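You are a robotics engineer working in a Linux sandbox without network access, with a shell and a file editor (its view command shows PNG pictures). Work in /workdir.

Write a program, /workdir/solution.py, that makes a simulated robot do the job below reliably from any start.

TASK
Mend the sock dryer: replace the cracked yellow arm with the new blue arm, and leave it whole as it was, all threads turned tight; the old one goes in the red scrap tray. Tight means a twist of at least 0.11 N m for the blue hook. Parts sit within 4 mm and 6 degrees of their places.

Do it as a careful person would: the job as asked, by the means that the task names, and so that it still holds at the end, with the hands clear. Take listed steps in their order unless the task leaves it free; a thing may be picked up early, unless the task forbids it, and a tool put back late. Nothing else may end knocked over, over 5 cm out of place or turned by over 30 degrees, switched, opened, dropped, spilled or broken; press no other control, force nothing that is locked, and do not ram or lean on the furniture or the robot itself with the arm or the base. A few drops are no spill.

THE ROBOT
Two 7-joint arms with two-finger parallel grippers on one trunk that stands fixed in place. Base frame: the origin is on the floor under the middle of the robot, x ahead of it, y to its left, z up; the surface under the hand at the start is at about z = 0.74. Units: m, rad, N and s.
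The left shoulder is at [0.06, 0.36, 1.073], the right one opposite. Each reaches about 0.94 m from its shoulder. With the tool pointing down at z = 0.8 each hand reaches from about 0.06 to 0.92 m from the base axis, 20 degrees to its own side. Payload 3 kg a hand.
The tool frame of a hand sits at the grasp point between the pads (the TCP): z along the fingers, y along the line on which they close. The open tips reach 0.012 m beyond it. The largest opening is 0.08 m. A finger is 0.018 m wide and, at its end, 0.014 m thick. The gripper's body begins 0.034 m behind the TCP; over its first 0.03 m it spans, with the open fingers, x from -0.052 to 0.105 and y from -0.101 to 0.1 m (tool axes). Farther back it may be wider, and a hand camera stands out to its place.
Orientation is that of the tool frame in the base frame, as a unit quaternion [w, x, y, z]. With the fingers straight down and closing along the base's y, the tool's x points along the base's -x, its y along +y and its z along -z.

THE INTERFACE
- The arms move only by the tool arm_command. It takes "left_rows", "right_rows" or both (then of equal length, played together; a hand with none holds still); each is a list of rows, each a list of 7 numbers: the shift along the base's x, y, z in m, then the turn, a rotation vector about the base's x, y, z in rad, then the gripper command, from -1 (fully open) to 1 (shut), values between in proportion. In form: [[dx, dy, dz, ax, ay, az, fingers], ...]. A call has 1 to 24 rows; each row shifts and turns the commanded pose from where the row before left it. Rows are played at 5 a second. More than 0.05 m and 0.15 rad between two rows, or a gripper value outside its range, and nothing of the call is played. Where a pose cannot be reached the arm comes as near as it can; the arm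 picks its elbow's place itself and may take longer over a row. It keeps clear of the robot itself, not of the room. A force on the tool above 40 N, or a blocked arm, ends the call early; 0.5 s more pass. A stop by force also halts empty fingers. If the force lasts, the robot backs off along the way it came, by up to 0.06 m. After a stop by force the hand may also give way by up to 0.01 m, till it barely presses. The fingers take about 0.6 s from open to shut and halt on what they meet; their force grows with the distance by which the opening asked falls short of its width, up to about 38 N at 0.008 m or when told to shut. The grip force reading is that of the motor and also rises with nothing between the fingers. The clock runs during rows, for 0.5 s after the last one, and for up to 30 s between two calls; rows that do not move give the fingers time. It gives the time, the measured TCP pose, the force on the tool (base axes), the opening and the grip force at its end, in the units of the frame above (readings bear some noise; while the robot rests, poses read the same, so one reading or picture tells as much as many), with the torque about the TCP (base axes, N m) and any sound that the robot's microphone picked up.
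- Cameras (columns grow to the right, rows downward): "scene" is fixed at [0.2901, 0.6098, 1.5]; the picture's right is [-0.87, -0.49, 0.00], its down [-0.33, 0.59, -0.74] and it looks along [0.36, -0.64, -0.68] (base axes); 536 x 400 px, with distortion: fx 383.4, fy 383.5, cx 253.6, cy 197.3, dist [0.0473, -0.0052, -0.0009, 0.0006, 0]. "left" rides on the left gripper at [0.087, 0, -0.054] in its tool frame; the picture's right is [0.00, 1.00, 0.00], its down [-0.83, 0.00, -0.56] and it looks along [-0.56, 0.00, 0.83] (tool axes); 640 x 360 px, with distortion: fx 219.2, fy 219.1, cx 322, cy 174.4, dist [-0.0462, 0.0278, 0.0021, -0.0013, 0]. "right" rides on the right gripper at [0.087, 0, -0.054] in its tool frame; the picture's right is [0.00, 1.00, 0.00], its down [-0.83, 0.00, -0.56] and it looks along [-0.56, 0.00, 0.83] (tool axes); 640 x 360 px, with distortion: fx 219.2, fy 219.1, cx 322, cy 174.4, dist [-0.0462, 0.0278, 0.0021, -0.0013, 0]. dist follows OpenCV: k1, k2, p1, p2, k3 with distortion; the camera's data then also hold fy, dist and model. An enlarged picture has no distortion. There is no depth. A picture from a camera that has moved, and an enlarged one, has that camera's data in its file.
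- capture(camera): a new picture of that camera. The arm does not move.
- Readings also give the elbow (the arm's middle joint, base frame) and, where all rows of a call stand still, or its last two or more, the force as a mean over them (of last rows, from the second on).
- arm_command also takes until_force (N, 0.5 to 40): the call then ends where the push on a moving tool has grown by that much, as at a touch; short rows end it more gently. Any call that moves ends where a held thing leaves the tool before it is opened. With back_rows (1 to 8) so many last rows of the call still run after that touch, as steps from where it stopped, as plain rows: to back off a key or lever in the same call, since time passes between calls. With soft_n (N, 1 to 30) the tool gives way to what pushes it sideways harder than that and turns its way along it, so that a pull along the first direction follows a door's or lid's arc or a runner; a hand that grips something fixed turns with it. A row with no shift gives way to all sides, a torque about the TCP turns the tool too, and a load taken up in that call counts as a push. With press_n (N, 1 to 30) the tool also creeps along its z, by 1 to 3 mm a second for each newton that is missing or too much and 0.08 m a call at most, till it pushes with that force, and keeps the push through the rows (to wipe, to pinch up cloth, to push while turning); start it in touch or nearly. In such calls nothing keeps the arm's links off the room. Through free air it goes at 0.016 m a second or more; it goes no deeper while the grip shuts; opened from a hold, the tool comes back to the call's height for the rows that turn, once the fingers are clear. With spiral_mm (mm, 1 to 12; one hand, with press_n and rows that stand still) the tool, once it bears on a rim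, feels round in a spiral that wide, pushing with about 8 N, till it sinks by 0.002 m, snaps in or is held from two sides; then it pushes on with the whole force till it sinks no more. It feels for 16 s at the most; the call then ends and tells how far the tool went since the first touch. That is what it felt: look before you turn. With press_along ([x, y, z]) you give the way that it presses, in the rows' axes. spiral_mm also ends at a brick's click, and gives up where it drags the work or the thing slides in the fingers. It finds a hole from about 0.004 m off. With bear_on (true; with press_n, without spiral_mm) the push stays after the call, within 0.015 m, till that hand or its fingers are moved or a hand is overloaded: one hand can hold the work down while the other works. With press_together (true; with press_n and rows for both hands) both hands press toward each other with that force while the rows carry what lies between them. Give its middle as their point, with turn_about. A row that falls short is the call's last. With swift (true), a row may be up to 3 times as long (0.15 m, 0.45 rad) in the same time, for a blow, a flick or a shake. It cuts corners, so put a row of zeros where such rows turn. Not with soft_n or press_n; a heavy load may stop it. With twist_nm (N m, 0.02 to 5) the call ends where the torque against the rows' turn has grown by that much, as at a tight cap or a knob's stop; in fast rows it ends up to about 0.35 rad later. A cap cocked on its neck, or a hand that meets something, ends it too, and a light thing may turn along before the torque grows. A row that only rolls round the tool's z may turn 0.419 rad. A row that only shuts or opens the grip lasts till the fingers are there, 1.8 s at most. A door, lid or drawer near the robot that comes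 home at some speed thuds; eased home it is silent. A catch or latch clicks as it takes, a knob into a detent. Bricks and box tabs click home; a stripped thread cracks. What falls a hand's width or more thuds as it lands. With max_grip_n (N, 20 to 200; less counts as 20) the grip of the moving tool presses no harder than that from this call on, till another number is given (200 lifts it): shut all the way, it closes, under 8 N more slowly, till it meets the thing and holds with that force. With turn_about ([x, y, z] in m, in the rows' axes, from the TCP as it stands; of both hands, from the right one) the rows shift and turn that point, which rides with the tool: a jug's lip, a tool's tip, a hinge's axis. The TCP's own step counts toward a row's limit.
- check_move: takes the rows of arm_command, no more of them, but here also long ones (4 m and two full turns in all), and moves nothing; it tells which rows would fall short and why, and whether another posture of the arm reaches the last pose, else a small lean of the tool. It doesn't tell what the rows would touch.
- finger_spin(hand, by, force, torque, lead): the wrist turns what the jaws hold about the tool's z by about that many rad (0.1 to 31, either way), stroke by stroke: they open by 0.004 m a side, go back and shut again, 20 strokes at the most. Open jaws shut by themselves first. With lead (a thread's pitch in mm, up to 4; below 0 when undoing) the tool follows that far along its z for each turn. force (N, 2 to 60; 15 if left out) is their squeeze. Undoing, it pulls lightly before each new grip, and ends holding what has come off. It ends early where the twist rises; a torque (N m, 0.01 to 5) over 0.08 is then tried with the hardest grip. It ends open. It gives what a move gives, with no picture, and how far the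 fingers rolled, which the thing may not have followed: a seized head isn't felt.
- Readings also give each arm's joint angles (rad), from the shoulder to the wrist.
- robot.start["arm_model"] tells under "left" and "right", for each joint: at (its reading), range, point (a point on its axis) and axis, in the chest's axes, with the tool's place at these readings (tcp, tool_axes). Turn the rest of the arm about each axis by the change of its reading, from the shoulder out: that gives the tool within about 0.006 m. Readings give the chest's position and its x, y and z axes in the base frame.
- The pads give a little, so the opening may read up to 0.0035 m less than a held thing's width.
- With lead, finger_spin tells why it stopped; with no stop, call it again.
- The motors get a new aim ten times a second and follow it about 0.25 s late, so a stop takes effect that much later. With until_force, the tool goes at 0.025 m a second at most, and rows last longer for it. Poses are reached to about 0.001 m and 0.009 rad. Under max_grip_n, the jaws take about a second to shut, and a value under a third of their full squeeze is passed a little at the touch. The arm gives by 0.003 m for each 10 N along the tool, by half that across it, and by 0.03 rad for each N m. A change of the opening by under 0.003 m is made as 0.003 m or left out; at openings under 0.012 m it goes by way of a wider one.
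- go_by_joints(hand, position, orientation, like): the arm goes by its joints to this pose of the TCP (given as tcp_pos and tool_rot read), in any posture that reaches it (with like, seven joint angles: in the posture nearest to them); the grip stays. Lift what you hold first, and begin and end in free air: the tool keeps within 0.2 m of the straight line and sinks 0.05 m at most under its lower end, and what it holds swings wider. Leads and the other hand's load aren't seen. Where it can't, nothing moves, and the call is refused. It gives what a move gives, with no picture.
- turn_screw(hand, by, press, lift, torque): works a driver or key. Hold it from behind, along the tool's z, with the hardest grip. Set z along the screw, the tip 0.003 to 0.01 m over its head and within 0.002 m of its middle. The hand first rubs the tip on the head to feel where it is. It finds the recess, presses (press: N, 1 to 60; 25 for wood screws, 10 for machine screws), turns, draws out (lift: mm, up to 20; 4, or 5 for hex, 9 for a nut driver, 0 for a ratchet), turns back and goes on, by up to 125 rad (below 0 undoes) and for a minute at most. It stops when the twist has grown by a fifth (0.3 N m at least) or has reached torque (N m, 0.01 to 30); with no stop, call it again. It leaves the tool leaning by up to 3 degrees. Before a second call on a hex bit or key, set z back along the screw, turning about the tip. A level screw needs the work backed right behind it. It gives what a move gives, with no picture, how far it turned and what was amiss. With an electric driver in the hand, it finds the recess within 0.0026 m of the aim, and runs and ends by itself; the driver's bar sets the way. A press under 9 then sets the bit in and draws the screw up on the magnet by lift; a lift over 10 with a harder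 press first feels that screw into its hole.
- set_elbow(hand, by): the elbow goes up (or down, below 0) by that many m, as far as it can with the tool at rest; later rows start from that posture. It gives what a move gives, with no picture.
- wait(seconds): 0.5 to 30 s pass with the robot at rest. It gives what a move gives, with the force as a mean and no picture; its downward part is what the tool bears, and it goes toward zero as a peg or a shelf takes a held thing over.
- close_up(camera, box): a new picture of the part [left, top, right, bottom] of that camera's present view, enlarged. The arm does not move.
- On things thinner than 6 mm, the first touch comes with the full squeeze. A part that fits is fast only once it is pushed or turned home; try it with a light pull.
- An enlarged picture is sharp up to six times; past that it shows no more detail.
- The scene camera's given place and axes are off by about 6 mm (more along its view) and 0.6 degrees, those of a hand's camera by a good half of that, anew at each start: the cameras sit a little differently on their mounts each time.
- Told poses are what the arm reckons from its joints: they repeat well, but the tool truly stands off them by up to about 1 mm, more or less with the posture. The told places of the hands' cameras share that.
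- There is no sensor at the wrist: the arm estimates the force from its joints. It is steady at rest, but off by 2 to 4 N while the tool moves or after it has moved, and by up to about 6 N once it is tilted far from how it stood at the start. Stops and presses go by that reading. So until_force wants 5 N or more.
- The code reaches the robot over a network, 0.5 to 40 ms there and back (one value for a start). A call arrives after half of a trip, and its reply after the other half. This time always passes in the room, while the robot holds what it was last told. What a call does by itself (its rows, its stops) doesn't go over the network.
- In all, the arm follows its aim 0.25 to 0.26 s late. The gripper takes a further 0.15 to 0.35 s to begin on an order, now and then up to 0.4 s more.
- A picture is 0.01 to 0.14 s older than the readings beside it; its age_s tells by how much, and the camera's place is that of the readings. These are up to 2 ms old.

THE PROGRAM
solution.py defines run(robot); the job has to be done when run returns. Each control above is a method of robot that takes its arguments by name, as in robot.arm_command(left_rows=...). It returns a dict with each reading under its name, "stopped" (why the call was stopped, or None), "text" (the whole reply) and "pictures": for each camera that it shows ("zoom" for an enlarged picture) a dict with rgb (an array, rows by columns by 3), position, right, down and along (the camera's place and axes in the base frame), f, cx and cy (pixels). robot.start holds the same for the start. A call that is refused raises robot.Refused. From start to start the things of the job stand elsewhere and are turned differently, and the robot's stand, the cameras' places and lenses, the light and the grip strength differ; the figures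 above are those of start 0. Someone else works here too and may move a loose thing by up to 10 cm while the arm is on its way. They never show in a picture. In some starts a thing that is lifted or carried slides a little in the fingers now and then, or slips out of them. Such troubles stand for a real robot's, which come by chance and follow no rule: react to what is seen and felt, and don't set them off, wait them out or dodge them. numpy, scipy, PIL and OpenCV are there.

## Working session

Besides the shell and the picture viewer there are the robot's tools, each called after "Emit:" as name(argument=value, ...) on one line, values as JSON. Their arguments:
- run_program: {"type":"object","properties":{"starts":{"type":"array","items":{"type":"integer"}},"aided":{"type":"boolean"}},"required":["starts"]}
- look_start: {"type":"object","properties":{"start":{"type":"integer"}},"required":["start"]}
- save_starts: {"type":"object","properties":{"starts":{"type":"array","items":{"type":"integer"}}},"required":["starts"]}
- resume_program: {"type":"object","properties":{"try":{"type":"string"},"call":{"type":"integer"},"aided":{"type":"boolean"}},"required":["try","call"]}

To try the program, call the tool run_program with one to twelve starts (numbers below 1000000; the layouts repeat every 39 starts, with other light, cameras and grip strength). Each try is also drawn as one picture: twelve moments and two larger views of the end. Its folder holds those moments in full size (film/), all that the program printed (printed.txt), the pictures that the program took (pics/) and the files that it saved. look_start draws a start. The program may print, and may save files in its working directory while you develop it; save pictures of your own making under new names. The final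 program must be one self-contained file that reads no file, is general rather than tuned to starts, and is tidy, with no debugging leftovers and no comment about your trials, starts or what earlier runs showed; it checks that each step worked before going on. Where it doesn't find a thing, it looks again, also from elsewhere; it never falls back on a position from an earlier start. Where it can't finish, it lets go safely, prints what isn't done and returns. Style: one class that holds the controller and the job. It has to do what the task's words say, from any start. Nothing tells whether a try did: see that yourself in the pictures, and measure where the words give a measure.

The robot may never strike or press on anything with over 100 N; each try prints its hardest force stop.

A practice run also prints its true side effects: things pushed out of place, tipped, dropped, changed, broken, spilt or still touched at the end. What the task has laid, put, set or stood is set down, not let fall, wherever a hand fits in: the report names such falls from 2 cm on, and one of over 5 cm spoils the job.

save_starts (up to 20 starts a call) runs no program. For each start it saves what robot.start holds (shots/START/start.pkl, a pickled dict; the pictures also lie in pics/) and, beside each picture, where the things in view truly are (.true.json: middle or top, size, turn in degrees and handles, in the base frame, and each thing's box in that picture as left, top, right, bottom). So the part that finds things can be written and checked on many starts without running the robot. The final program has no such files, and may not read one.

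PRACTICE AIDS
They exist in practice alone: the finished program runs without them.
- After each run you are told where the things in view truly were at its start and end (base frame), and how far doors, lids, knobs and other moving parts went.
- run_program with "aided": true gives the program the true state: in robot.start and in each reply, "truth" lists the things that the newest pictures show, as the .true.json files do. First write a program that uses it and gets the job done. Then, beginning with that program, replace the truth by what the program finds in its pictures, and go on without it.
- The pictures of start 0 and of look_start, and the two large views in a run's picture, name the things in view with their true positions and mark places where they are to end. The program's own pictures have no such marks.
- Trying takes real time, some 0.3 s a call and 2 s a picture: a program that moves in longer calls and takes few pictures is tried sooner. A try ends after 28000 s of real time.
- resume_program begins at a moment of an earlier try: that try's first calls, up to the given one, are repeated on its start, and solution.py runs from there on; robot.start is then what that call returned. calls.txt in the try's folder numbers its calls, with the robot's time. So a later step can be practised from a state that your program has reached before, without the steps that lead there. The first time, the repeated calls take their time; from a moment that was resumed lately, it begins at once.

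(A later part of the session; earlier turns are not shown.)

```bash
cd /workdir && cat final.sh dd.sh res.sh && wc -l src/main.py && sed -n 1,420p src/main.py
```

```text
#!/bin/bash
cp src/main.py solution.py
#!/bin/bash
# dd.sh DRAW SEED 'dict'
{ echo "SEED=$2; DROPS=$3"; cat drop.py; } > /tmp/drop_extra.py; ./dev.sh $1 /tmp/drop_extra.py
#!/bin/bash
# res.sh DRAW run call [extra.py] : resume build from runs/RUN/state_CALL.pkl
python - "$2" "$3" > /tmp/res_extra.py <<'PY'
import sys,pickle,base64,zlib,numpy as np
s=pickle.load(open(f'runs/{sys.argv[1]}/state_{sys.argv[2]}.pkl','rb'))
for p in s['_start']['pictures'].values(): p['rgb']=np.full_like(p['rgb'],100)
print('import base64,zlib\n_S=pickle.loads(zlib.decompress(base64.b64decode(%r)))'%base64.b64encode(zlib.compress(pickle.dumps(s))))
print('''
def run(robot):
    now = robot.start; spy = _Spy(robot); spy.start = _S.pop('_start'); _N[0] = %s
    j = _J[0] = DryerRepair(spy); j._first = _S.pop('_step'); j.__dict__.update(_S); j.now = now
    DryerRepair.survey = DryerRepair.calibrate = lambda *a: None
    try: j.run()
    except Exception as e:
        L(traceback.format_exc()); print('CRASH', repr(e))
'''%sys.argv[2])
PY
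[ -n "$4" ] && cat $4 >> /tmp/res_extra.py
./dev.sh $1 /tmp/res_extra.py
1944 src/main.py
"""Mend the sock dryer: swap the cracked yellow arm for the new blue one.

The hook is unscrewed, the hub lid lifted off, the old arm laid in the scrap tray, the new
arm let into its slot, and lid and hook are put back and tightened.  All parts are found by
fitting the outlines of simple solid models to the hand cameras' pictures.
Poses are 4 x 4 matrices; lengths are in m, angles in rad.
"""
import cv2
import numpy as np
from numpy.linalg import inv, norm
from scipy import ndimage
from scipy.spatial import ConvexHull, cKDTree
from scipy.spatial.transform import Rotation


def frame(shift=(0, 0, 0), turn=(0, 0, 0)):
    """Pose from a shift and a rotation vector or matrix."""
    turn = np.asarray(turn, float)
    pose = np.eye(4)
    pose[:3, :3] = turn if turn.ndim == 2 else cv2.Rodrigues(turn)[0]
    pose[:3, 3] = shift
    return pose


def apply(pose, points):
    return np.asarray(points, float) @ pose[:3, :3].T + pose[:3, 3]


def rotvec(pose):
    return Rotation.from_matrix(pose[:3, :3]).as_rotvec()


def heading(pose):
    """The part of a pose's rotation that is a turn about the vertical."""
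    _, _, z, w = Rotation.from_matrix(pose[:3, :3]).as_quat()
    return wrap(2 * np.arctan2(z, w))


def tilt(pose):
    return np.arccos(np.clip(pose[2, 2], -1, 1))


def wrap(angle, period=2 * np.pi):
    return (angle + period / 2) % period - period / 2


def raised(pose, by):
    return frame((0, 0, by)) @ pose


def withdrawn(tool, by):
    return tool @ frame((0, 0, -by))


def middle_of(pieces):
    corners = np.vstack(pieces)
    return (corners.min(0) + corners.max(0)) / 2


def lattice(*spans, step=0.01):
    """Points that fill a box."""
    axes = [np.linspace(a, b, int(np.ceil(abs(b - a) / step)) + 1) for a, b in spans]
    return np.stack(np.meshgrid(*axes, indexing="ij"), -1).reshape(-1, len(spans))


def filling(pieces):
    """Points that fill convex pieces evenly."""
    corners = np.vstack(pieces)
    points = lattice(*zip(corners.min(0), corners.max(0)), step=0.002)
    inside = [(np.c_[points, np.ones(len(points))] @ ConvexHull(piece).equations.T).max(1) < 0.001 for piece in pieces]
    return points[np.any(inside, axis=0)]


def box(xs, ys, zs, bevel=0.0):
    """Corner points of a box, with rounded edges if a bevel is given."""
    cuts = [(0, 1, 1), (1, 0, 1), (1, 1, 0), (.3, .3, 1), (.3, 1, .3), (1, .3, .3)]
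    cuts = bevel * np.array(cuts if bevel else cuts[:1])
    return np.vstack([np.array([x, y, z]) + cuts * (i, j, k)
                      for i, x in zip((1, -1), sorted(xs))
                      for j, y in zip((1, -1), sorted(ys))
                      for k, z in zip((1, -1), sorted(zs))])


def lathe(profile, sides=36):
    """Corner points of a solid of revolution about z; profile holds (radius, z) pairs."""
    a = np.arange(sides) * 2 * np.pi / sides
    return np.vstack([np.c_[r * np.cos(a), r * np.sin(a), np.full(sides, z)] for r, z in profile])


def wire(path, radius):
    """Convex pieces of a round wire along a path in the x-z plane."""
    path = np.array(path)
    ways = np.gradient(path, axis=0)
    ways /= norm(ways, axis=1)[:, None]
    c, s = radius * np.cos(np.arange(12) * np.pi / 6), radius * np.sin(np.arange(12) * np.pi / 6)
    rings = [np.c_[x - c * dz, s, z + c * dx] for (x, z), (dx, dz) in zip(path, ways)]
    return [np.vstack(rings[i:i + 2]) for i in range(len(rings) - 1)]


class DryerRepair:
    """Robot control, vision and the job."""

    SIDE = {"left": 1, "right": -1}
    DOWN = np.diag([-1.0, 1.0, -1.0, 1.0])
    REACH = 0.795                    # from the shoulder, with the fingers pointing down
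    CLEARANCE = 0.025                # between a carried thing and what it passes over
    PLAY = 0.022                     # the fingers come to a thing opened this much wider than it is
    # The gripper without its fingers, in the tool's frame: slab, box on its back, camera, wrist.
    BODY = np.vstack([lattice((-0.03, 0.03), (-0.104, 0.104), (-0.1, -0.03)),
                      lattice((-0.054, -0.04), (-0.05, 0.05), (-0.1, -0.036)),
                      lattice((0.04, 0.108), (-0.022, 0.022), (-0.08, -0.04)),
                      lattice((-0.055, 0.055), (-0.08, 0.08), (-0.14, -0.11))])
    TABLE_COLOUR = np.array([136.0, 120.0, 91.0])
    CELL, CELLS = 0.005, 321         # maps of the table are centred on the dryer

    # The dryer's frame: middle of the hub's top, x along the slot to be mended.
    HUB_HEIGHT, STAR_RADIUS, SLOT_START, ARM_SAG = 0.081, 0.173, 0.016, 0.025
    HUB = lathe([(0.039, -0.05), (0.039, 0.0)], 16)
    STUD = lathe([(0.004, 0.0), (0.004, 0.033)], 8)
    PITCH = 0.00125
    # An arm's frame: top of the bar's inner end, x along the bar.
    BAR = box((0, 0.157), (-0.005, 0.005), (-0.0118, 0), 0.0014)
    TENON = box((0, 0.012), (-0.0048, 0.0048), (-0.038, -0.01), 0.001)
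    PEGS = [np.vstack([box((x - half, x + half), (-0.005, 0.005), (z, z)) for half, z in ends])
            for x in (0.0795, 0.144)
            for ends in (((0.0098, -0.021), (0.0048, -0.046)), ((0.0048, -0.046), (0.0035, -0.069)))]
    END_FOR_END = frame((0.157, 0, 0), (0, 0, np.pi))
    TENON_DEPTH = 0.026              # below the slot's floor
    RACK_HEIGHT = 0.092
    RACK = [box((-0.01, 0.024), (-0.014, 0.014), (-0.092, -0.013)),
            box((0.104, 0.116), (-0.01, 0.01), (-0.092, -0.013)),
            box((-0.012, 0.125), (-0.015, 0.015), (-0.092, -0.085))]
    # Lid, hook and tray have their frames in the middle of their undersides.
    LID_HEIGHT = 0.018
    LID = [lathe([(0.04, 0), (0.04, 0.005)]), lathe([(0.016, 0.005), (0.016, 0.018)], 16)]
    HOOK = [lathe([(0.015, 0), (0.015, 0.016), (0.0127, 0.0195), (0.006, 0.0223)], 12)] + wire(
        [(0, 0.02), (0, 0.032)] + [(0.021 * np.cos(a), 0.0593 + 0.021 * np.sin(a))
                                   for a in np.radians(np.linspace(-128, -385, 15))], 0.0039)
    TUB = np.vstack([box((-0.102, 0.102), (-0.063, 0.063), (0, 0.004)),
                     box((-0.1115, 0.1115), (-0.067, 0.067), (0.025, 0.028)),
                     box((-0.1055, 0.1055), (-0.073, 0.073), (0.025, 0.028))])
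    TRAY = [TUB[:8], TUB[TUB[:, 0] > 0], TUB[TUB[:, 0] < 0], TUB[TUB[:, 1] > 0], TUB[TUB[:, 1] < 0]]
    TRAY_FLOOR = 0.004

    # name: (colour, pieces of that colour, other pieces)
    THINGS = {"hook": ("blue", HOOK, []),
              "lid": ("grey", LID, []),
              "old arm": ("yellow", [BAR, TENON] + PEGS, []),
              "new arm": ("blue", [BAR, TENON], PEGS),
              "tray": ("red", TRAY, [])}
    # Parts that can serve as a rake: (lowest point, its radius, angles by which the part may lean)
    RAKES = {"hook": ((0, 0, 0), 0.015, (0, -0.35, 0.35)), "old arm": ((0.144, 0, -0.069), 0.005, (0,))}

    def __init__(self, robot):
        self.robot = robot
        self.now = robot.start
        self.table = 0.74
        self.jaws = dict.fromkeys(self.SIDE, -1.0)
        self.chest = frame(robot.start["chest position"], np.transpose(robot.start["chest axes"]))
        self.shoulder, self.roll_range, self.told_mount, self.mount, self.gain = {}, {}, {}, {}, {}
        for hand in self.SIDE:
            model = robot.start["arm_model"][hand]
            self.shoulder[hand] = apply(self.chest, model["point"][0])
            self.roll_range[hand] = np.sort(self.SIDE[hand] * np.array(model["range"][-1]))
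            picture = robot.start["pictures"][hand]
            self.told_mount[hand] = inv(self.tool(hand)) @ self.told_camera(picture)
            self.mount[hand] = self.told_mount[hand]
            self.gain[hand] = self.white_balance(picture)
        self.dryer = {}              # hand: the dryer's pose as that hand sees it
        self.pose = {}               # name: last known pose of a thing that is not in a hand
        self.held = {}               # hand: (name, pose of the thing in the tool's frame)
        self.width = {}              # hand: its opening when it took what it holds
        self.lost = set()            # names of things that have fallen and not been seen since
        self.misses = []             # (hand, tool pose) of grips that came up empty
        self.rack = None
        self.map_corner = None
        self.bare = np.zeros((self.CELLS,) * 2)    # votes for each cell's being bare table
        self.hook_seat = None        # the tight hook's pose in the dryer's frame
        self.thread = 0.0            # how far the hook had to be turned to come off
        self.undone = 0.0            # how far it now is from tight
        self.tight = True
        self.rakings = 0

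    # ------------------------------------------------------------------ moving

    def tool(self, hand):
        w, x, y, z = self.now[hand + "_tool_rot"]
        return frame(self.now[hand + "_tcp_pos"], Rotation.from_quat([x, y, z, w]).as_matrix())

    def opening(self, hand):
        return self.now[hand + "_opening"]

    def pointing_down(self, place, yaw):
        """Tool pose with the fingers down and the camera looking along yaw."""
        return frame(place, (0, 0, yaw)) @ self.DOWN

    def azimuth(self, hand, place):
        dx, dy = place[:2] - self.shoulder[hand][:2]
        return np.arctan2(dy, dx)

    def stretch(self, hand, pose):
        """How far out the wrist is at this tool pose."""
        return norm(apply(pose, (0, 0, -0.1))[:2] - self.shoulder[hand][:2])

    def roll(self, hand, pose):
        """How far the wrist is turned from the middle of its range at this tool pose."""
        middle = self.azimuth(hand, pose[:3, 3]) + self.roll_range[hand].mean()
        return wrap(heading(pose @ self.DOWN) - middle)

    def posture(self, hand, pose):
        """Joint angles for this tool pose, well inside their ranges and with elbow and wrist bent; or None."""
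        model, side = self.robot.start["arm_model"][hand], self.SIDE[hand]
        if not 0.2 < self.stretch(hand, pose) < self.REACH + 0.04 or side * pose[1, 3] < -0.28:
            return None
        points, axes, limits = (np.array(model[key]) for key in ("point", "axis", "range"))
        goal, end = inv(self.chest) @ pose, frame(model["tcp"], np.transpose(model["tool_axes"]))
        angles = np.array([-side * self.azimuth(hand, pose[:3, 3]), 0.4, 0, 1.8, 0, 1.0,
                           side * (self.roll(hand, pose) + self.roll_range[hand].mean())])
        for _ in range(20):
            link, joints = np.eye(4), []
            for point, axis, turn in zip(points, axes, angles - model["at"]):
                joints.append((apply(link, point), link[:3, :3] @ axis))
                link = link @ frame(point, axis * turn) @ frame(-point)
            tool = link @ end
            miss = np.r_[goal[:3, 3] - tool[:3, 3], 0.2 * rotvec(goal @ inv(tool))]
            if norm(miss) < 0.001:
                angles[6] = limits[6].mean() + wrap(angles[6] - limits[6].mean())
                inside = (angles > limits[:, 0] + 0.15) & (angles < limits[:, 1] - 0.15)
                return angles if inside.all() and angles[3] > 0.6 and angles[5] > 0.6 * abs(angles[4]) else None
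            hinges, ways = np.swapaxes(joints, 0, 1)
            slopes = np.c_[np.cross(ways, tool[:3, 3] - hinges), 0.2 * ways]
            slopes[2] = 0
            angles += np.clip(slopes @ np.linalg.solve(slopes.T @ slopes + 1e-4 * np.eye(6), miss), -0.5, 0.5)
        return None

    def can_reach(self, hand, *poses):
        return all(self.posture(hand, pose) is not None for pose in poses)

    def play(self, hand, steps, **options):
        """Play rows of (shift, turn) with the present grip; returns why they stopped, if they did."""
        rows = [[*map(float, step), self.jaws[hand]] for step in steps]
        for first in range(0, len(rows), 24):
            self.now = self.robot.arm_command(**{hand + "_rows": rows[first:first + 24]}, **options)
            if self.now["stopped"]:
                break
        return self.now["stopped"]

    def follow(self, hand, poses, **options):
        poses = [self.tool(hand)] + list(poses)
        return self.play(hand, [np.r_[b[:3, 3] - a[:3, 3], rotvec(b @ inv(a))]
                                for a, b in zip(poses, poses[1:])], **options)

    def line(self, hand, start, goal, step):
        """Poses on a straight line that turn the wrist the way its range allows."""
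        ends = [pose @ self.DOWN for pose in (start, goal)]
        yaws = [heading(end) for end in ends]
        leans = [rotvec(frame(turn=(0, 0, -yaw)) @ end) for yaw, end in zip(yaws, ends)]
        turn = wrap(yaws[1] - yaws[0])
        if abs(turn) > 0.3:
            turn += 2 * np.pi * round((self.roll(hand, goal) - self.roll(hand, start) - turn) / (2 * np.pi))
        shift = goal[:3, 3] - start[:3, 3]
        rows = max(norm(shift) / step, (abs(turn) + norm(leans[1] - leans[0])) / 0.13)
        pace = np.ones(max(1, int(np.ceil(rows))))
        if rows > 2:
            pace = np.r_[0.5, pace, 0.5]
        return [frame(start[:3, 3] + t * shift, (0, 0, yaws[0] + t * turn))
                @ frame(turn=leans[0] + t * (leans[1] - leans[0])) @ self.DOWN
                for t in np.cumsum(pace) / pace.sum()]

    def go(self, hand, goal, step=0.04, **options):
        return self.follow(hand, self.line(hand, self.tool(hand), goal, step), **options)

    def move(self, hand, goal, step=0.04, tolerance=0.006):
        """Move through free air; anything that stops the arm is a fault."""
        for _ in range(3):
            self.go(hand, goal, step)
            self.check_move(hand)
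            if norm(self.tool(hand)[:3, 3] - goal[:3, 3]) < tolerance:
                return
        raise RuntimeError(f"the {hand} hand cannot reach {goal[:3, 3].round(3)}")

    def settle(self, hand, goal, point=(0, 0, 0)):
        """Move, then correct until the given point of the tool is right to a fraction of a mm."""
        self.move(hand, goal)
        for _ in range(5):
            tool = self.tool(hand)
            turn = rotvec(goal @ inv(tool))
            miss = apply(goal, point) - apply(tool, point)
            if norm(miss) < 0.0004 and norm(turn) < 0.01:
                break
            self.play(hand, [0.6 * np.r_[goal[:3, 3] - tool[:3, 3], turn] if norm(turn) >= 0.01
                             else 0.6 * np.r_[miss, 0, 0, 0]])

    def swing(self, hand, goal):
        """Cross over by the joints, so that the arm's posture cannot drift; False if that cannot be done."""
        posture = self.posture(hand, goal)
        if posture is None:
            return False
        x, y, z, w = Rotation.from_matrix(goal[:3, :3]).as_quat().tolist()
        try:
            self.now = self.robot.go_by_joints(hand=hand, position=goal[:3, 3].tolist(),
                                               orientation=[w, x, y, z], like=posture.tolist())
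        except self.robot.Refused:
            return False
        self.check_move(hand)
        return True

    def drawn_in(self, hand, pose, by):
        """The pose shifted toward the shoulder."""
        return frame(-by * frame(turn=(0, 0, self.azimuth(hand, pose[:3, 3])))[:3, 0]) @ pose

    def above(self, hand, pose, height):
        """The pose brought up to this height over the table, and drawn in if it is then out of reach."""
        pose = raised(pose, max(0.0, self.table + height - pose[2, 3]))
        choices = (self.drawn_in(hand, pose, 0.012 * k) for k in range(6))
        return next((choice for choice in choices if self.can_reach(hand, choice)), pose)

    def rise(self, hand, height):
        """Go straight up to this height over the table; an arm that sticks on the way is drawn in by its joints."""
        top = self.above(hand, self.tool(hand), height)
        self.go(hand, top)
        self.check_move(hand)
        if norm((self.tool(hand) - top)[:3, 3]) > 0.03 and not self.swing(hand, self.drawn_in(hand, top, 0.06)):
            self.move(hand, top, tolerance=0.03)

    def travel(self, hand, goal):
        """Rise to a height that clears everything, cross over and come down to the goal."""
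        if hand in self.held:
            return self.carry(hand, goal)
        start = self.tool(hand)
        way, turn = norm(goal[:2, 3] - start[:2, 3]), norm(rotvec(goal @ inv(start)))
        far = (way > 0.15 or turn > 1.5 or abs(self.roll(hand, goal) - self.roll(hand, start)) > 1.5
               or abs(self.now[hand + "_joint angles"][2]) > 0.7)
        height = 0.25 if far else 0.21
        if way > 0.01 or turn > 0.1:
            if start[2, 3] < self.table + height - 0.005:
                self.rise(hand, height)
            over = self.above(hand, goal, height)
            if not (far and self.swing(hand, over)):
                self.move(hand, over, tolerance=0.03)
        if norm(self.tool(hand) - goal) > 0.02 or norm(self.tool(hand)[:3, 3] - goal[:3, 3]) > 0.003:
            self.move(hand, goal)

    def carry(self, hand, goal):
        """Bring the held thing to the goal at an easy pace, no higher than is needed to clear what lies between."""
        name, in_hand = self.held[hand]
        points = np.vstack([self.gripper(self.width[hand]), apply(in_hand, filling(self.pieces(name)))])
        relief = cv2.dilate(self.relief(hand, doubt=0.1), np.ones((7, 7)))
        path = [self.tool(hand)] + self.line(hand, self.tool(hand), goal, 0.016)
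        needs = np.array([(self.sample(relief, self.cells(placed)) - placed[:, 2]).max() + self.CLEARANCE
                          for placed in (apply(pose, points) for pose in path)])
        rows = np.arange(len(path))
        lifts = np.maximum((needs - 0.014 * np.abs(rows[:, None] - rows)).max(1), 0)
        path = [raised(pose, lift) for pose, lift in zip(path, lifts)]
        if len(path) > 2:
            self.follow(hand, self.line(hand, self.tool(hand), path[0], 0.02) + path)
            self.check_move(hand)
        self.move(hand, goal, 0.02)

    def feel(self, hand, goal, force=8, step=0.004):
        """Go slowly toward the goal until something bears; returns the distance left."""
        left = np.inf
        for _ in range(3):
            stopped = self.go(hand, goal, step, until_force=force)
            self.check_grip(hand)
            before, left = left, norm(self.tool(hand)[:3, 3] - goal[:3, 3])
            if not stopped or before - left < 0.0007:
                break
        return left

    def set_opening(self, hand, width):
        self.jaws[hand] = float(np.clip(1 - width / 0.04, -1, 1))
        self.play(hand, [np.zeros(6)] * 3)

    def check_grip(self, hand):
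        """Raise an error if the thing that the hand should hold has left it."""
        gone = "left the tool" in (self.now["stopped"] or "")
        if hand in self.held and (gone or self.opening(hand) < 0.5 * self.width[hand]):
            name = self.forget(hand)
            self.lost.add(name)
            raise RuntimeError(f"the {name} slipped out of the {hand} hand")

    def check_move(self, hand):
        self.check_grip(hand)
        if self.now["stopped"]:
            raise RuntimeError(f"the {hand} arm was stopped: {self.now['stopped']}")

    def holder(self, name):
        return next((hand for hand in self.held if self.held[hand][0] == name), None)

    def forget(self, hand):
        """Note that the hand no longer holds its thing; returns the thing's name."""
        name, in_hand = self.held.pop(hand)
        if not self.holder(name):
            self.pose[name] = self.tool(hand) @ in_hand
        return name

    def park(self, hand):
        home = self.pointing_down(np.r_[self.shoulder[hand][:2] + (0.27, 0), self.table + 0.33], 0)
        if norm(self.tool(hand) - home) > 0.03:
            self.travel(hand, home)

    def work_with(self, hand):
        """Take the other hand out of this one's way."""
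        self.park(self.other(hand))

    def other(self, hand):
        return "left" if hand == "right" else "right"

    # ------------------------------------------------------------------ pictures

    @staticmethod
    def told_camera(picture):
        axes = np.array([picture["right"], picture["down"], picture["along"]]).T
        return frame(picture["position"], Rotation.from_matrix(axes).as_matrix())

    def white_balance(self, picture):
        """Colour gains that give the table top, which fills the middle of the view, its usual colour."""
        rows, columns = picture["rgb"].shape[:2]
        patch = cv2.blur(picture["rgb"].astype(np.float32), (5, 5))
```

```bash
cd /workdir && ./final.sh; sed -n 420,860p src/main.py
```

```text
        patch = cv2.blur(picture["rgb"].astype(np.float32), (5, 5))
        patch = patch[rows // 5:3 * rows // 5, columns // 3:2 * columns // 3].reshape(-1, 3) + 1
        hue = np.log(patch[:, [0, 2]] / patch[:, 1:2])
        trials = hue[::97]
        alike = norm(hue[None, ::7] - trials[:, None], axis=2) < 0.05
        usual = trials[alike.sum(1).argmax()]
        return self.TABLE_COLOUR / np.median(patch[norm(hue - usual, axis=1) < 0.08], axis=0)

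    def view(self, hand, picture):
        """A picture without distortion or colour cast, with the tool's pose when it was taken."""
        rgb, f = picture["rgb"], picture["f"]
        seen = np.ones(rgb.shape[:2], np.uint8)
        if "dist" in picture:
            lens = [np.array([[f, 0, picture["cx"]], [0, fy, picture["cy"]], [0, 0, 1]])
                    for fy in (picture["fy"], f)]
            maps = cv2.initUndistortRectifyMap(lens[0], np.array(picture["dist"]), None, lens[1],
                                               seen.shape[::-1], cv2.CV_32FC1)
            rgb = cv2.remap(rgb, *maps, cv2.INTER_LINEAR, borderMode=cv2.BORDER_REPLICATE)
            seen = cv2.remap(seen, *maps, cv2.INTER_NEAREST)
        seen[max(0, int(picture["cy"] + 0.76 * f)):] = 0
        seen = cv2.erode(seen, np.ones((9, 9), np.uint8), borderValue=0)
        rgb = cv2.GaussianBlur(rgb.astype(np.float32), (0, 0), 0.7) * np.float32(self.gain[hand])
        return {"hand": hand, "rgb": rgb, "seen": seen, "f": f, "centre": np.array([picture["cx"], picture["cy"]]),
                "tool": self.told_camera(picture) @ inv(self.told_mount[hand]),
                "opening": self.opening(hand), "masks": {}}

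    def look(self, hand, points=None):
        """Take a picture with a hand's camera; given points, an enlarged one that holds them."""
        if points is None:
            return self.view(hand, self.robot.capture(camera=hand)["pictures"][hand])
        wide = self.robot.start["pictures"][hand]
        size = np.array(wide["rgb"].shape[1::-1])
        lens = {"f": wide["f"], "centre": np.array([wide["cx"], wide["cy"]])}
        pixels = np.clip(self.pixels(lens, apply(inv(self.tool(hand) @ self.mount[hand]), points)), 0, size)
        low, high = pixels.min(0), pixels.max(0)
        span = size * np.clip(((high - low + 30) / size).max(), 0.2, 0.9)
        corner = np.clip((low + high - span) / 2, 0, size - span)
        reply = self.robot.close_up(camera=hand, box=[int(v) for v in (*corner, *(corner + span))])
        return self.view(hand, reply["pictures"]["zoom"])

    def camera(self, view):
        return view["tool"] @ self.mount[view["hand"]]

    @staticmethod
    def pixels(view, points):
        """Picture coordinates of points given in the camera's frame."""
        return points[..., :2] / np.maximum(points[..., 2:], 0.01) * view["f"] + view["centre"]

    @staticmethod
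    def mask(view, colour):
        """How much each pixel looks like the named colour, from 0 to 1."""
        if colour not in view["masks"]:
            logs = np.log(cv2.GaussianBlur(view["rgb"], (0, 0), 0.8) + 6)
            red, blue = logs[..., 0] - logs[..., 1], logs[..., 2] - logs[..., 1]
            dark = np.percentile(logs[::4, ::4, 1], 75) - logs[..., 1]
            tests = {"blue": [(blue - red, 0.2, 0.55)],
                     "yellow": [(blue, -0.38, -0.52), (red, 0.35, 0.25)],
                     "red": [(red, 0.55, 0.8)],
                     "brown": [(red, 0.08, 0.16), (red, 0.8, 0.6), (dark, 0.3, 0.55)],
                     "grey": [(blue - red, -0.32, -0.18), (blue - red, 0.4, 0.2), (dark, 1.1, 0.8)],
                     "black": [(dark, 0.6, 1.1), (abs(blue - red), 0.6, 0.4)],
                     "table": [(np.hypot(red - 0.12, blue + 0.26), 0.08, 0.05), (dark, 1.0, 0.8)]}[colour]
            view["masks"][colour] = np.float32(np.prod(
                [np.clip((value - no) / (yes - no), 0, 1) for value, no, yes in tests], axis=0))
        return view["masks"][colour]

    def shadow(self, view, pieces):
        """The pixels covered by convex pieces given in the camera's frame."""
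        image = np.zeros_like(view["seen"])
        for piece in pieces:
            if piece[:, 2].max() > 0.012:
                corners = np.clip(self.pixels(view, piece), -4000, 4000) * 8
                cv2.fillConvexPoly(image, cv2.convexHull(corners.round().astype(np.int32)), 1, shift=3)
        return image

    @staticmethod
    def fingers(opening, margin=0.0012):
        """The two pads and the two finger stems in the tool's frame."""
        pads, stems = [], []
        for side in (1, -1):
            def across(near, far):
                return side * (opening / 2 + near), side * (opening / 2 + far)
            pads.append(box((-0.0092 - margin, 0.0088 + margin), across(0.0001, 0.0093 + 5 * margin),
                            (-0.0052 - margin, 0.0095 + margin)))
            stems.append(np.vstack([box((-0.0105, 0.0105), across(0.008, 0.018), (-0.012, -0.004)),
                                    box((-0.014, 0.014), across(0.014, 0.04), (-0.06, -0.034))]))
        return pads, stems

    def in_the_way(self, view, pieces=()):
        """The fingers and the given pieces of the room, in the camera's frame."""
        to_camera = inv(self.mount[view["hand"]])
        pads, stems = self.fingers(view["opening"])
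        return ([apply(to_camera, piece) for piece in pads + stems]
                + [apply(to_camera @ inv(view["tool"]), piece) for piece in pieces])

    # ------------------------------------------------------------------ fitting models

    def outline(self, view, pose, pieces, hiders):
        """Points on a model's visible outline (in its own frame) and the outward directions there."""
        placed = [apply(pose, piece) for piece in pieces]
        points, normals = [np.zeros((0, 3))], [np.zeros((0, 2))]
        for piece, corners in zip(pieces, placed):
            if corners[:, 2].min() < 0.012:
                continue
            flat = self.pixels(view, corners)
            a = cv2.convexHull(np.float32(flat), returnPoints=False).ravel()
            b = np.roll(a, -1)
            sides = flat[b] - flat[a]
            lengths = norm(sides, axis=1)
            ends = np.r_[0, np.cumsum(lengths)]
            along = np.arange(2.5, ends[-1], 5)
            i = np.searchsorted(ends, along) - 1
            t = (along - ends[i]) / lengths[i]
            t = t * corners[a[i], 2] / (t * corners[a[i], 2] + (1 - t) * corners[b[i], 2])
            points.append(piece[a[i]] + t[:, None] * (piece[b[i]] - piece[a[i]]))
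            normals.append(sides[i, ::-1] * (1, -1) / lengths[i, None])
        points, normals = np.vstack(points), np.vstack(normals)
        flat = self.pixels(view, apply(pose, points))
        clear = view["seen"] & ~self.shadow(view, hiders)
        free = clear & ~self.shadow(view, placed)
        keep = (self.sample(clear, flat - 2 * normals) > 0) & (self.sample(free, flat + 3 * normals) > 0)
        return points[keep], normals[keep]

    @staticmethod
    def sample(image, pixels):
        """The image's values at the nearest pixels; 0 outside it."""
        column, row = np.moveaxis(pixels.round().astype(int), -1, 0)
        rows, columns = image.shape
        inside = (column >= 0) & (column < columns) & (row >= 0) & (row < rows)
        return image[row.clip(0, rows - 1), column.clip(0, columns - 1)] * inside

    def edges(self, view, colour, pixels, normals, reach):
        """Along each normal: how far off the colour ends, and whether it does within reach."""
        half = int(np.ceil(reach.max())) + 6
        steps = np.arange(-half, half + 1)
        grid = [np.float32(pixels[:, k:k + 1] + normals[:, k:k + 1] * steps) for k in (0, 1)]
        member, rgb = (cv2.remap(image, *grid, cv2.INTER_LINEAR, borderMode=cv2.BORDER_REPLICATE)
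                       for image in (self.mask(view, colour), view["rgb"]))
        drop = cv2.filter2D(member, -1, np.float32([[1, 1, 1, 0, 0, 0, -1, -1, -1]]) / 3,
                            borderType=cv2.BORDER_REPLICATE)
        slope = norm(np.gradient(rgb, axis=1), axis=2)
        off = np.abs(steps) / reach[:, None]
        score = np.maximum(drop, 0) * np.sqrt(slope) * (1 - off ** 2 / 2) * (off <= 1)
        row = np.arange(len(pixels))
        best = score.argmax(1).clip(3, 2 * half - 3)
        found = (drop[row, best] > 0.35) & (score[row, best] > 0)
        best += slope[row[:, None], best[:, None] + (-1, 0, 1)].argmax(1) - 1
        a, b, c = (slope[row, best + k] for k in (-1, 0, 1))
        return steps[best] + np.clip((a - c) / (2 * np.minimum(a - 2 * b + c, -1e-3)), -1, 1), found

    def fit(self, models, poses, doubt, reach=0.008):
        """Find the parameters that lay the models' outlines on the edges in their pictures.

        models: (view, pieces, colour, hiders) each; poses(parameters): each model's pose in its
        camera's frame; doubt: how far from zero each parameter may plausibly be.
        Returns the parameters and, for each model, the share of its outline that was matched.
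        """
        doubt = np.array(doubt, float)
        x = np.zeros(len(doubt))
        for reach in np.r_[np.geomspace(reach, 0.0012, 5), 0.0012]:
            matches = []
            for (view, pieces, colour, hiders), pose in zip(models, poses(x * doubt)):
                points, normals = self.outline(view, pose, pieces, hiders)
                placed = apply(pose, points)
                flat, scale = self.pixels(view, placed), view["f"] / placed[:, 2]
                offset, found = np.zeros(0), np.zeros(0, bool)
                if len(points):
                    offset, found = self.edges(view, colour, flat, normals, np.maximum(reach * scale, 2.5))
                matches.append((points[found], normals[found], (flat + normals * offset[:, None])[found],
                                scale[found], len(points)))

            def misfit(x):
                return np.concatenate([((self.pixels(model[0], apply(pose, match[0])) - match[2]) * match[1]).sum(1)
                                       for model, pose, match in zip(models, poses(x * doubt), matches)])

            scale = np.concatenate([match[3] for match in matches])
            noise = np.hypot(0.35, 0.0001 * scale)
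            errors = misfit(x)
            slopes = np.stack([(misfit(x + 1e-3 * unit) - errors) / 1e-3 for unit in np.eye(len(x))], 1)
            step = np.zeros(len(x))
            for round_ in range(8):
                width = np.maximum(0.5 * reach * scale * 0.7 ** round_, 1.5 * noise)
                weight = 0.2 / (noise * (1 + ((errors + slopes @ step) / width) ** 2)) ** 2
                step = -np.linalg.solve(slopes.T @ (slopes * weight[:, None]) + np.eye(len(x)),
                                        slopes.T @ (weight * errors) + x)
            x = x + step
        hits = np.split(np.abs(misfit(x)) < 3.5 * noise, np.cumsum([len(match[0]) for match in matches])[:-1])
        return x * doubt, np.array([hit.sum() / max(match[4], 15) for hit, match in zip(hits, matches)])

    def refine(self, views, pieces, colour, pose, doubt, axes=None, hiders=(), reach=0.008):
        """Fit one model's pose; doubt is its shift and turn along the given axes."""
        axes = pose if axes is None else axes

        def moved(x):
            return axes @ frame(x[:3], x[3:]) @ inv(axes) @ pose

        to_cameras = [inv(self.camera(view)) for view in views]
        x, shares = self.fit([(view, pieces, colour, self.in_the_way(view, hiders)) for view in views],
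                             lambda x: [to_camera @ moved(x) for to_camera in to_cameras], doubt, reach)
        return moved(x), shares.mean()

    def from_above(self, view, image, height, corner, cells, cell):
        """An image redrawn as a map of the level plane at the given height."""
        xs, ys = np.meshgrid(corner[0] + cell * np.arange(cells), corner[1] + cell * np.arange(cells))
        points = apply(inv(self.camera(view)), np.dstack([xs, ys, np.full(xs.shape, height)]))
        flat = np.float32(self.pixels(view, points))
        return cv2.remap(np.float32(image), flat[..., 0], flat[..., 1], cv2.INTER_LINEAR) * (points[..., 2] > 0.02)

    def match(self, view, image, pieces, poses, middle, radius):
        """Slide each level pose of a model over the table; (score, pose) for each, the best first."""
        cell = 0.002 if radius < 0.3 else 0.003
        eye = self.camera(view)[:3, 3]
        centre = middle_of(pieces)
        half = int(norm(np.vstack(pieces) - centre, axis=1).max() * 1.5 / cell) + 8
        cells = 2 * (half + int(radius / cell)) + 1
        corner = middle[:2] - cell * (cells // 2)
        maps, found = {}, []
        for pose in poses:
            pose = frame(np.r_[middle[:2] - apply(pose, centre)[:2], 0]) @ pose
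            height = round(apply(pose, centre)[2], 3)
            if height not in maps:
                maps[height] = np.float32(self.from_above(view, image, height, corner, cells, cell))
            shape = np.zeros((2 * half + 1,) * 2, np.uint8)
            for piece in pieces:
                rays = apply(pose, piece) - eye
                flat = (eye[:2] + rays[:, :2] * (height - eye[2]) / rays[:, 2:] - middle[:2]) / cell + half
                cv2.fillConvexPoly(shape, cv2.convexHull((flat * 8).round().astype(np.int32)), 1, shift=3)
            rim = cv2.dilate(shape, np.ones((11, 11), np.uint8)) - cv2.dilate(shape, np.ones((3, 3), np.uint8))
            template = np.float32(shape / max(shape.sum(), 1) - rim / max(rim.sum(), 1))
            _, score, _, at = cv2.minMaxLoc(cv2.matchTemplate(maps[height], template, cv2.TM_CCORR))
            found.append((score, frame(np.r_[cell * (np.array(at) + half - cells // 2), 0]) @ pose))
        return sorted(found, key=lambda item: -item[0])

    # ------------------------------------------------------------------ what stands where

    def slot(self, number=0, sag=0.0):
        """Pose of the arm in one of the six slots, in the dryer's frame."""
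        return (frame(turn=(0, 0, number * np.pi / 3)) @ frame((0.03, 0, 0), (0, sag, 0))
                @ frame((self.SLOT_START - 0.03, 0, 0)))

    def sound_arms(self, pieces, sag=ARM_SAG):
        """These pieces of each of the five sound arms, in the dryer's frame."""
        return [apply(self.slot(number, sag), piece) for number in range(1, 6) for piece in pieces]

    def solids(self, hand, but=()):
        """Convex pieces of all that is known to stand on the table, save the things named."""
        pieces = [apply(self.dryer[hand], piece)
                  for piece in [self.HUB, self.STUD] + self.sound_arms([self.BAR] + self.PEGS)]
        if self.rack is not None:
            pieces += [apply(self.rack, piece) for piece in self.RACK]
        for name, pose in self.pose.items():
            if name not in but:
                pieces += [apply(pose, piece) for piece in self.THINGS[name][1] + self.THINGS[name][2]]
        return pieces

    def lookalikes(self, hand, name):
        """Pieces near which a thing's outline cannot be told from the rest."""
        colour = self.THINGS[name][0]
        own = {"blue": self.sound_arms([self.BAR]), "grey": [self.HUB - (0, 0, 0.004)] + self.sound_arms(self.PEGS)}
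        pieces = [apply(self.dryer[hand], piece) for piece in own.get(colour, [])]
        for other, pose in self.everything().items():
            if other != name and (self.THINGS[other][0] == colour or self.holder(other)):
                pieces += [apply(pose, piece) for piece in self.THINGS[other][1]]
        return pieces

    @staticmethod
    def is_match(name, share):
        """Whether enough of a thing's outline was matched; yellow stands out least from the table."""
        return share > (0.45 if name == "old arm" else 0.55)

    def spot(self, view, name, rests, middle, radius, pieces=None):
        """Search a picture for a thing in any of the given resting poses; (pose, share matched)."""
        colour = self.THINGS[name][0]
        pieces = pieces or self.THINGS[name][1]
        others = self.lookalikes(view["hand"], name)
        taken = cv2.dilate(self.shadow(view, self.in_the_way(view, others)), np.ones((5, 5), np.uint8))
        image = self.mask(view, colour) * (view["seen"] & ~taken)
        period = {"lid": 0.1, "tray": np.pi}.get(name, 2 * np.pi)
        poses = [frame((0, 0, self.table), (0, 0, yaw)) @ rest
                 for rest in rests for yaw in np.arange(0, period, np.pi / 24)]
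        centre = middle_of(pieces)
        found = self.match(view, image, pieces, poses, middle, radius)
        if found[0][0] < 0.15:
            return None, 0.0
        found = self.match(view, image, pieces, poses, apply(found[0][1], centre), 0.04)
        fits = [self.refine([view], pieces, colour, pose, (0.01, 0.01, 0.001, 0.01, 0.01, 0.15),
                            frame(apply(pose, centre)), others) for _, pose in found[:3]]
        return max(fits, key=lambda item: item[1])

    def find_dryer(self, view):
        """The dryer's pose from its star of arms, or None."""
        spokes = [apply(self.slot(number), box((0.03, 0.157), (-0.005, 0.005), (-0.01, 0))) for number in range(6)]
        eye = self.camera(view)
        ahead = eye[:3, 3] + eye[:3, 2] * (self.table - eye[2, 3]) / eye[2, 2]
        poses = [frame((0, 0, self.table + self.HUB_HEIGHT), (0, 0, yaw)) for yaw in np.radians(range(0, 60, 4))]
        blue, yellow = self.mask(view, "blue") * view["seen"], self.mask(view, "yellow") * view["seen"]
        score, pose = self.match(view, np.maximum(blue, yellow), spokes, poses, ahead, 0.55)[0]
        if score < 0.25:
            return None
        pose = self.match(view, np.maximum(blue, yellow), spokes, poses, pose[:3, 3], 0.03)[0][1]
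        odd = [(yellow - blue)[self.shadow(view, [apply(inv(eye) @ pose, spoke)]) > 0] for spoke in spokes]
        odd = [values.mean() if values.size else -1 for values in odd]
        return pose @ frame(turn=(0, 0, np.argmax(odd) * np.pi / 3)) if max(odd) > 0.15 else None

    def find_spare(self, view):
        """The pose of the new arm on its rack, or None; the rack's block marks the tenon's end."""
        pose, share = self.spot(view, "new arm", [frame((0, 0, self.RACK_HEIGHT))],
                                self.dryer[view["hand"]][:3, 3], 0.6, [self.BAR])
        if share < 0.5:
            return None
        poses = [pose, pose @ self.END_FOR_END]
        brown = [self.mask(view, "brown")[self.shadow(view, [apply(inv(self.camera(view)) @ pose, self.RACK[0])]) > 0]
                 for pose in poses]
        brown = [values.mean() if values.size else 0 for values in brown]
        return poses[np.argmax(brown)] if max(brown) > 0.35 and np.ptp(brown) > 0.15 else None

    def note_parts(self, dryer):
        self.pose.update({"old arm": dryer @ self.slot(0, self.ARM_SAG), "lid": dryer,
                          "hook": raised(dryer, self.LID_HEIGHT)})

    def note(self, view):
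        """Add what a wide picture shows to the rough layout."""
        if not self.dryer:
            pose = self.find_dryer(view)
            if pose is None:
                return
            self.dryer = dict.fromkeys(self.SIDE, pose)
            self.map_corner = pose[:2, 3] - self.CELL * (self.CELLS // 2)
            self.note_parts(pose)
        if self.rack is None:
            self.rack = self.find_spare(view)
            if self.rack is not None:
                self.pose["new arm"] = self.rack
        if "tray" not in self.pose:
            pose, share = self.spot(view, "tray", [np.eye(4)], self.dryer[view["hand"]][:3, 3], 0.6)
            if share > 0.5:
                self.pose["tray"] = pose

    def survey(self):
        """Find dryer, new arm and tray, looking from further places for as long as one is missing."""
        self.rack = None
        self.pose.pop("tray", None)
        for hand in ("right", "left"):
            self.note(self.view(hand, self.robot.start["pictures"][hand]))
        for ahead, aside in ((0.5, 0.1), (0.5, 0.3), (0.62, 0.2), (0.35, 0.2)):
            for hand in self.SIDE:
                if self.rack is not None and "tray" in self.pose:
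                    return
                self.work_with(hand)
                self.travel(hand, self.pointing_down((ahead, self.SIDE[hand] * aside, self.table + 0.38), 0))
                self.note(self.look(hand))
        if self.rack is None or "tray" not in self.pose:
            raise RuntimeError("dryer, new arm and tray were not all found")

    def viewpoint(self, hand, place, height, back=0.1, swing=0.0):
        """A tool pose, height above the table, from which the camera looks at the place."""
        yaw = self.azimuth(hand, place) + swing
        toward = np.array([np.cos(yaw), np.sin(yaw), 0])
        at = np.r_[place[:2], self.table + height] - back * toward
        if hand in self.held:    # what the hand holds hides the middle of the view
            at += np.copysign(0.1, yaw) * np.cross(toward, (0, 0, 1))
        away = at - self.shoulder[hand]
        away[2] = 0
        at -= away * max(0.0, 1 - (self.REACH - 0.02) / norm(away))
        return self.pointing_down(at, yaw)

    def calibrate(self, hand):
        """Measure how the hand's camera really sits, from its fingers and three views of the dryer."""
        self.work_with(hand)
        for height in (0.25, 0.3, 0.22):
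            hub = self.dryer[hand][:3, 3]
            wide, close, mounts = [], [], []
            for swing, back, width in ((-0.8, 0.11, 0.08), (0.0, -0.03, 0.055), (0.8, 0.11, 0.035)):
                self.travel(hand, self.viewpoint(hand, hub, height, back, swing * self.SIDE[hand]))
                self.set_opening(hand, width)
                picture = self.robot.capture(camera=hand)["pictures"][hand]
                mounts.append(inv(self.tool(hand)) @ self.told_camera(picture))
                wide.append(picture)
                span = box((-0.012, 0.012), (-width / 2 - 0.016, width / 2 + 0.016), (-0.008, 0.012))
                close.append(self.look(hand, apply(self.tool(hand), span)))
            self.told_mount[hand] = frame(np.mean(mounts, axis=0)[:3, 3],
                                          Rotation.from_matrix(np.array(mounts)[:, :3, :3]).mean().as_matrix())
            wide = [dict(self.view(hand, picture), opening=view["opening"]) for picture, view in zip(wide, close)]
            if self.solve_mount(hand, wide, close):
                self.note_parts(self.dryer[hand])
                for view in wide + [self.view(hand, self.robot.start["pictures"][hand])]:
                    self.note_table(view)
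                return
        raise RuntimeError(f"the {hand} camera could not be calibrated")

    def solve_mount(self, hand, wide, close):
        to_camera = inv(self.told_mount[hand])
        shifts = np.mgrid[-15:16:1.5, -15:16:1.5, -24:25:3].reshape(3, -1).T / 1000
        score = 0
        for view in close:
            pads, stems = self.fingers(view["opening"], 0)
            points, normals = self.outline(view, to_camera, pads, [apply(to_camera, stem) for stem in stems])
            flat = self.pixels(view, apply(to_camera, points) + shifts[:, None])
            black, step = self.mask(view, "black"), 0.012 * view["f"] * normals
            score += (self.sample(black, flat - step) - self.sample(black, flat + step)).mean(1)
        mount = self.mount[hand] = self.told_mount[hand] @ frame(-shifts[np.argmax(score)])
        bars = self.sound_arms([self.BAR])
        middle = [apply(self.dryer[hand], lathe([(0.045, -0.04), (0.045, 0.01), (0.03, 0.105)], 16))]
        dryer, _ = self.refine(wide, bars, "blue", self.dryer[hand], (0.02, 0.02, 0.003, 1e-4, 1e-4, 0.06),
                               hiders=middle, reach=0.015)
        models = [(view, self.fingers(view["opening"], 0)[0], "black",
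                   [apply(inv(mount), stem) for stem in self.fingers(view["opening"])[1]]) for view in close]
        models += [(view, bars, "blue", self.in_the_way(view, middle)) for view in wide]

        def solution(x):
            return mount @ frame(x[:3], x[3:6]), dryer @ frame(x[6:9], (0, 0, x[9]))

        def poses(x):
            camera, star = solution(x)
            return [inv(camera)] * len(close) + [inv(view["tool"] @ camera) @ star for view in wide]

        x, shares = self.fit(models, poses, [0.003] * 3 + [0.008] * 3 + [0.005] * 3 + [0.02], 0.004)
        if shares.min() < 0.5:
            return False
        self.mount[hand], self.dryer[hand] = solution(x)
        self.table = self.dryer[hand][2, 3] - self.HUB_HEIGHT
        return True

    def measure_dryer(self, hand):
        """The dryer's pose as seen from where the hand now is; the arm's own errors then cancel."""
        dryer = self.dryer[hand]
        view = self.look(hand, apply(dryer, lathe([(0.075, 0)], 8)))
        hiders = [apply(dryer, self.STUD)] + [
            apply(pose, piece) for name, pose in self.everything().items() for piece in self.pieces(name)]
        pose, share = self.refine([view], self.sound_arms([self.BAR]), "blue", dryer,
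                                  (0.002, 0.002, 1e-5, 1e-5, 1e-5, 0.005), hiders=hiders, reach=0.003)
        return pose if share > 0.5 else dryer

    def pieces(self, name):
        return self.THINGS[name][1] + self.THINGS[name][2]

    def everything(self):
        """The poses of all loose things, those in the hands included."""
        return dict(self.pose, **{name: self.tool(hand) @ in_hand for hand, (name, in_hand) in self.held.items()})

    def centred(self, name, pose):
```

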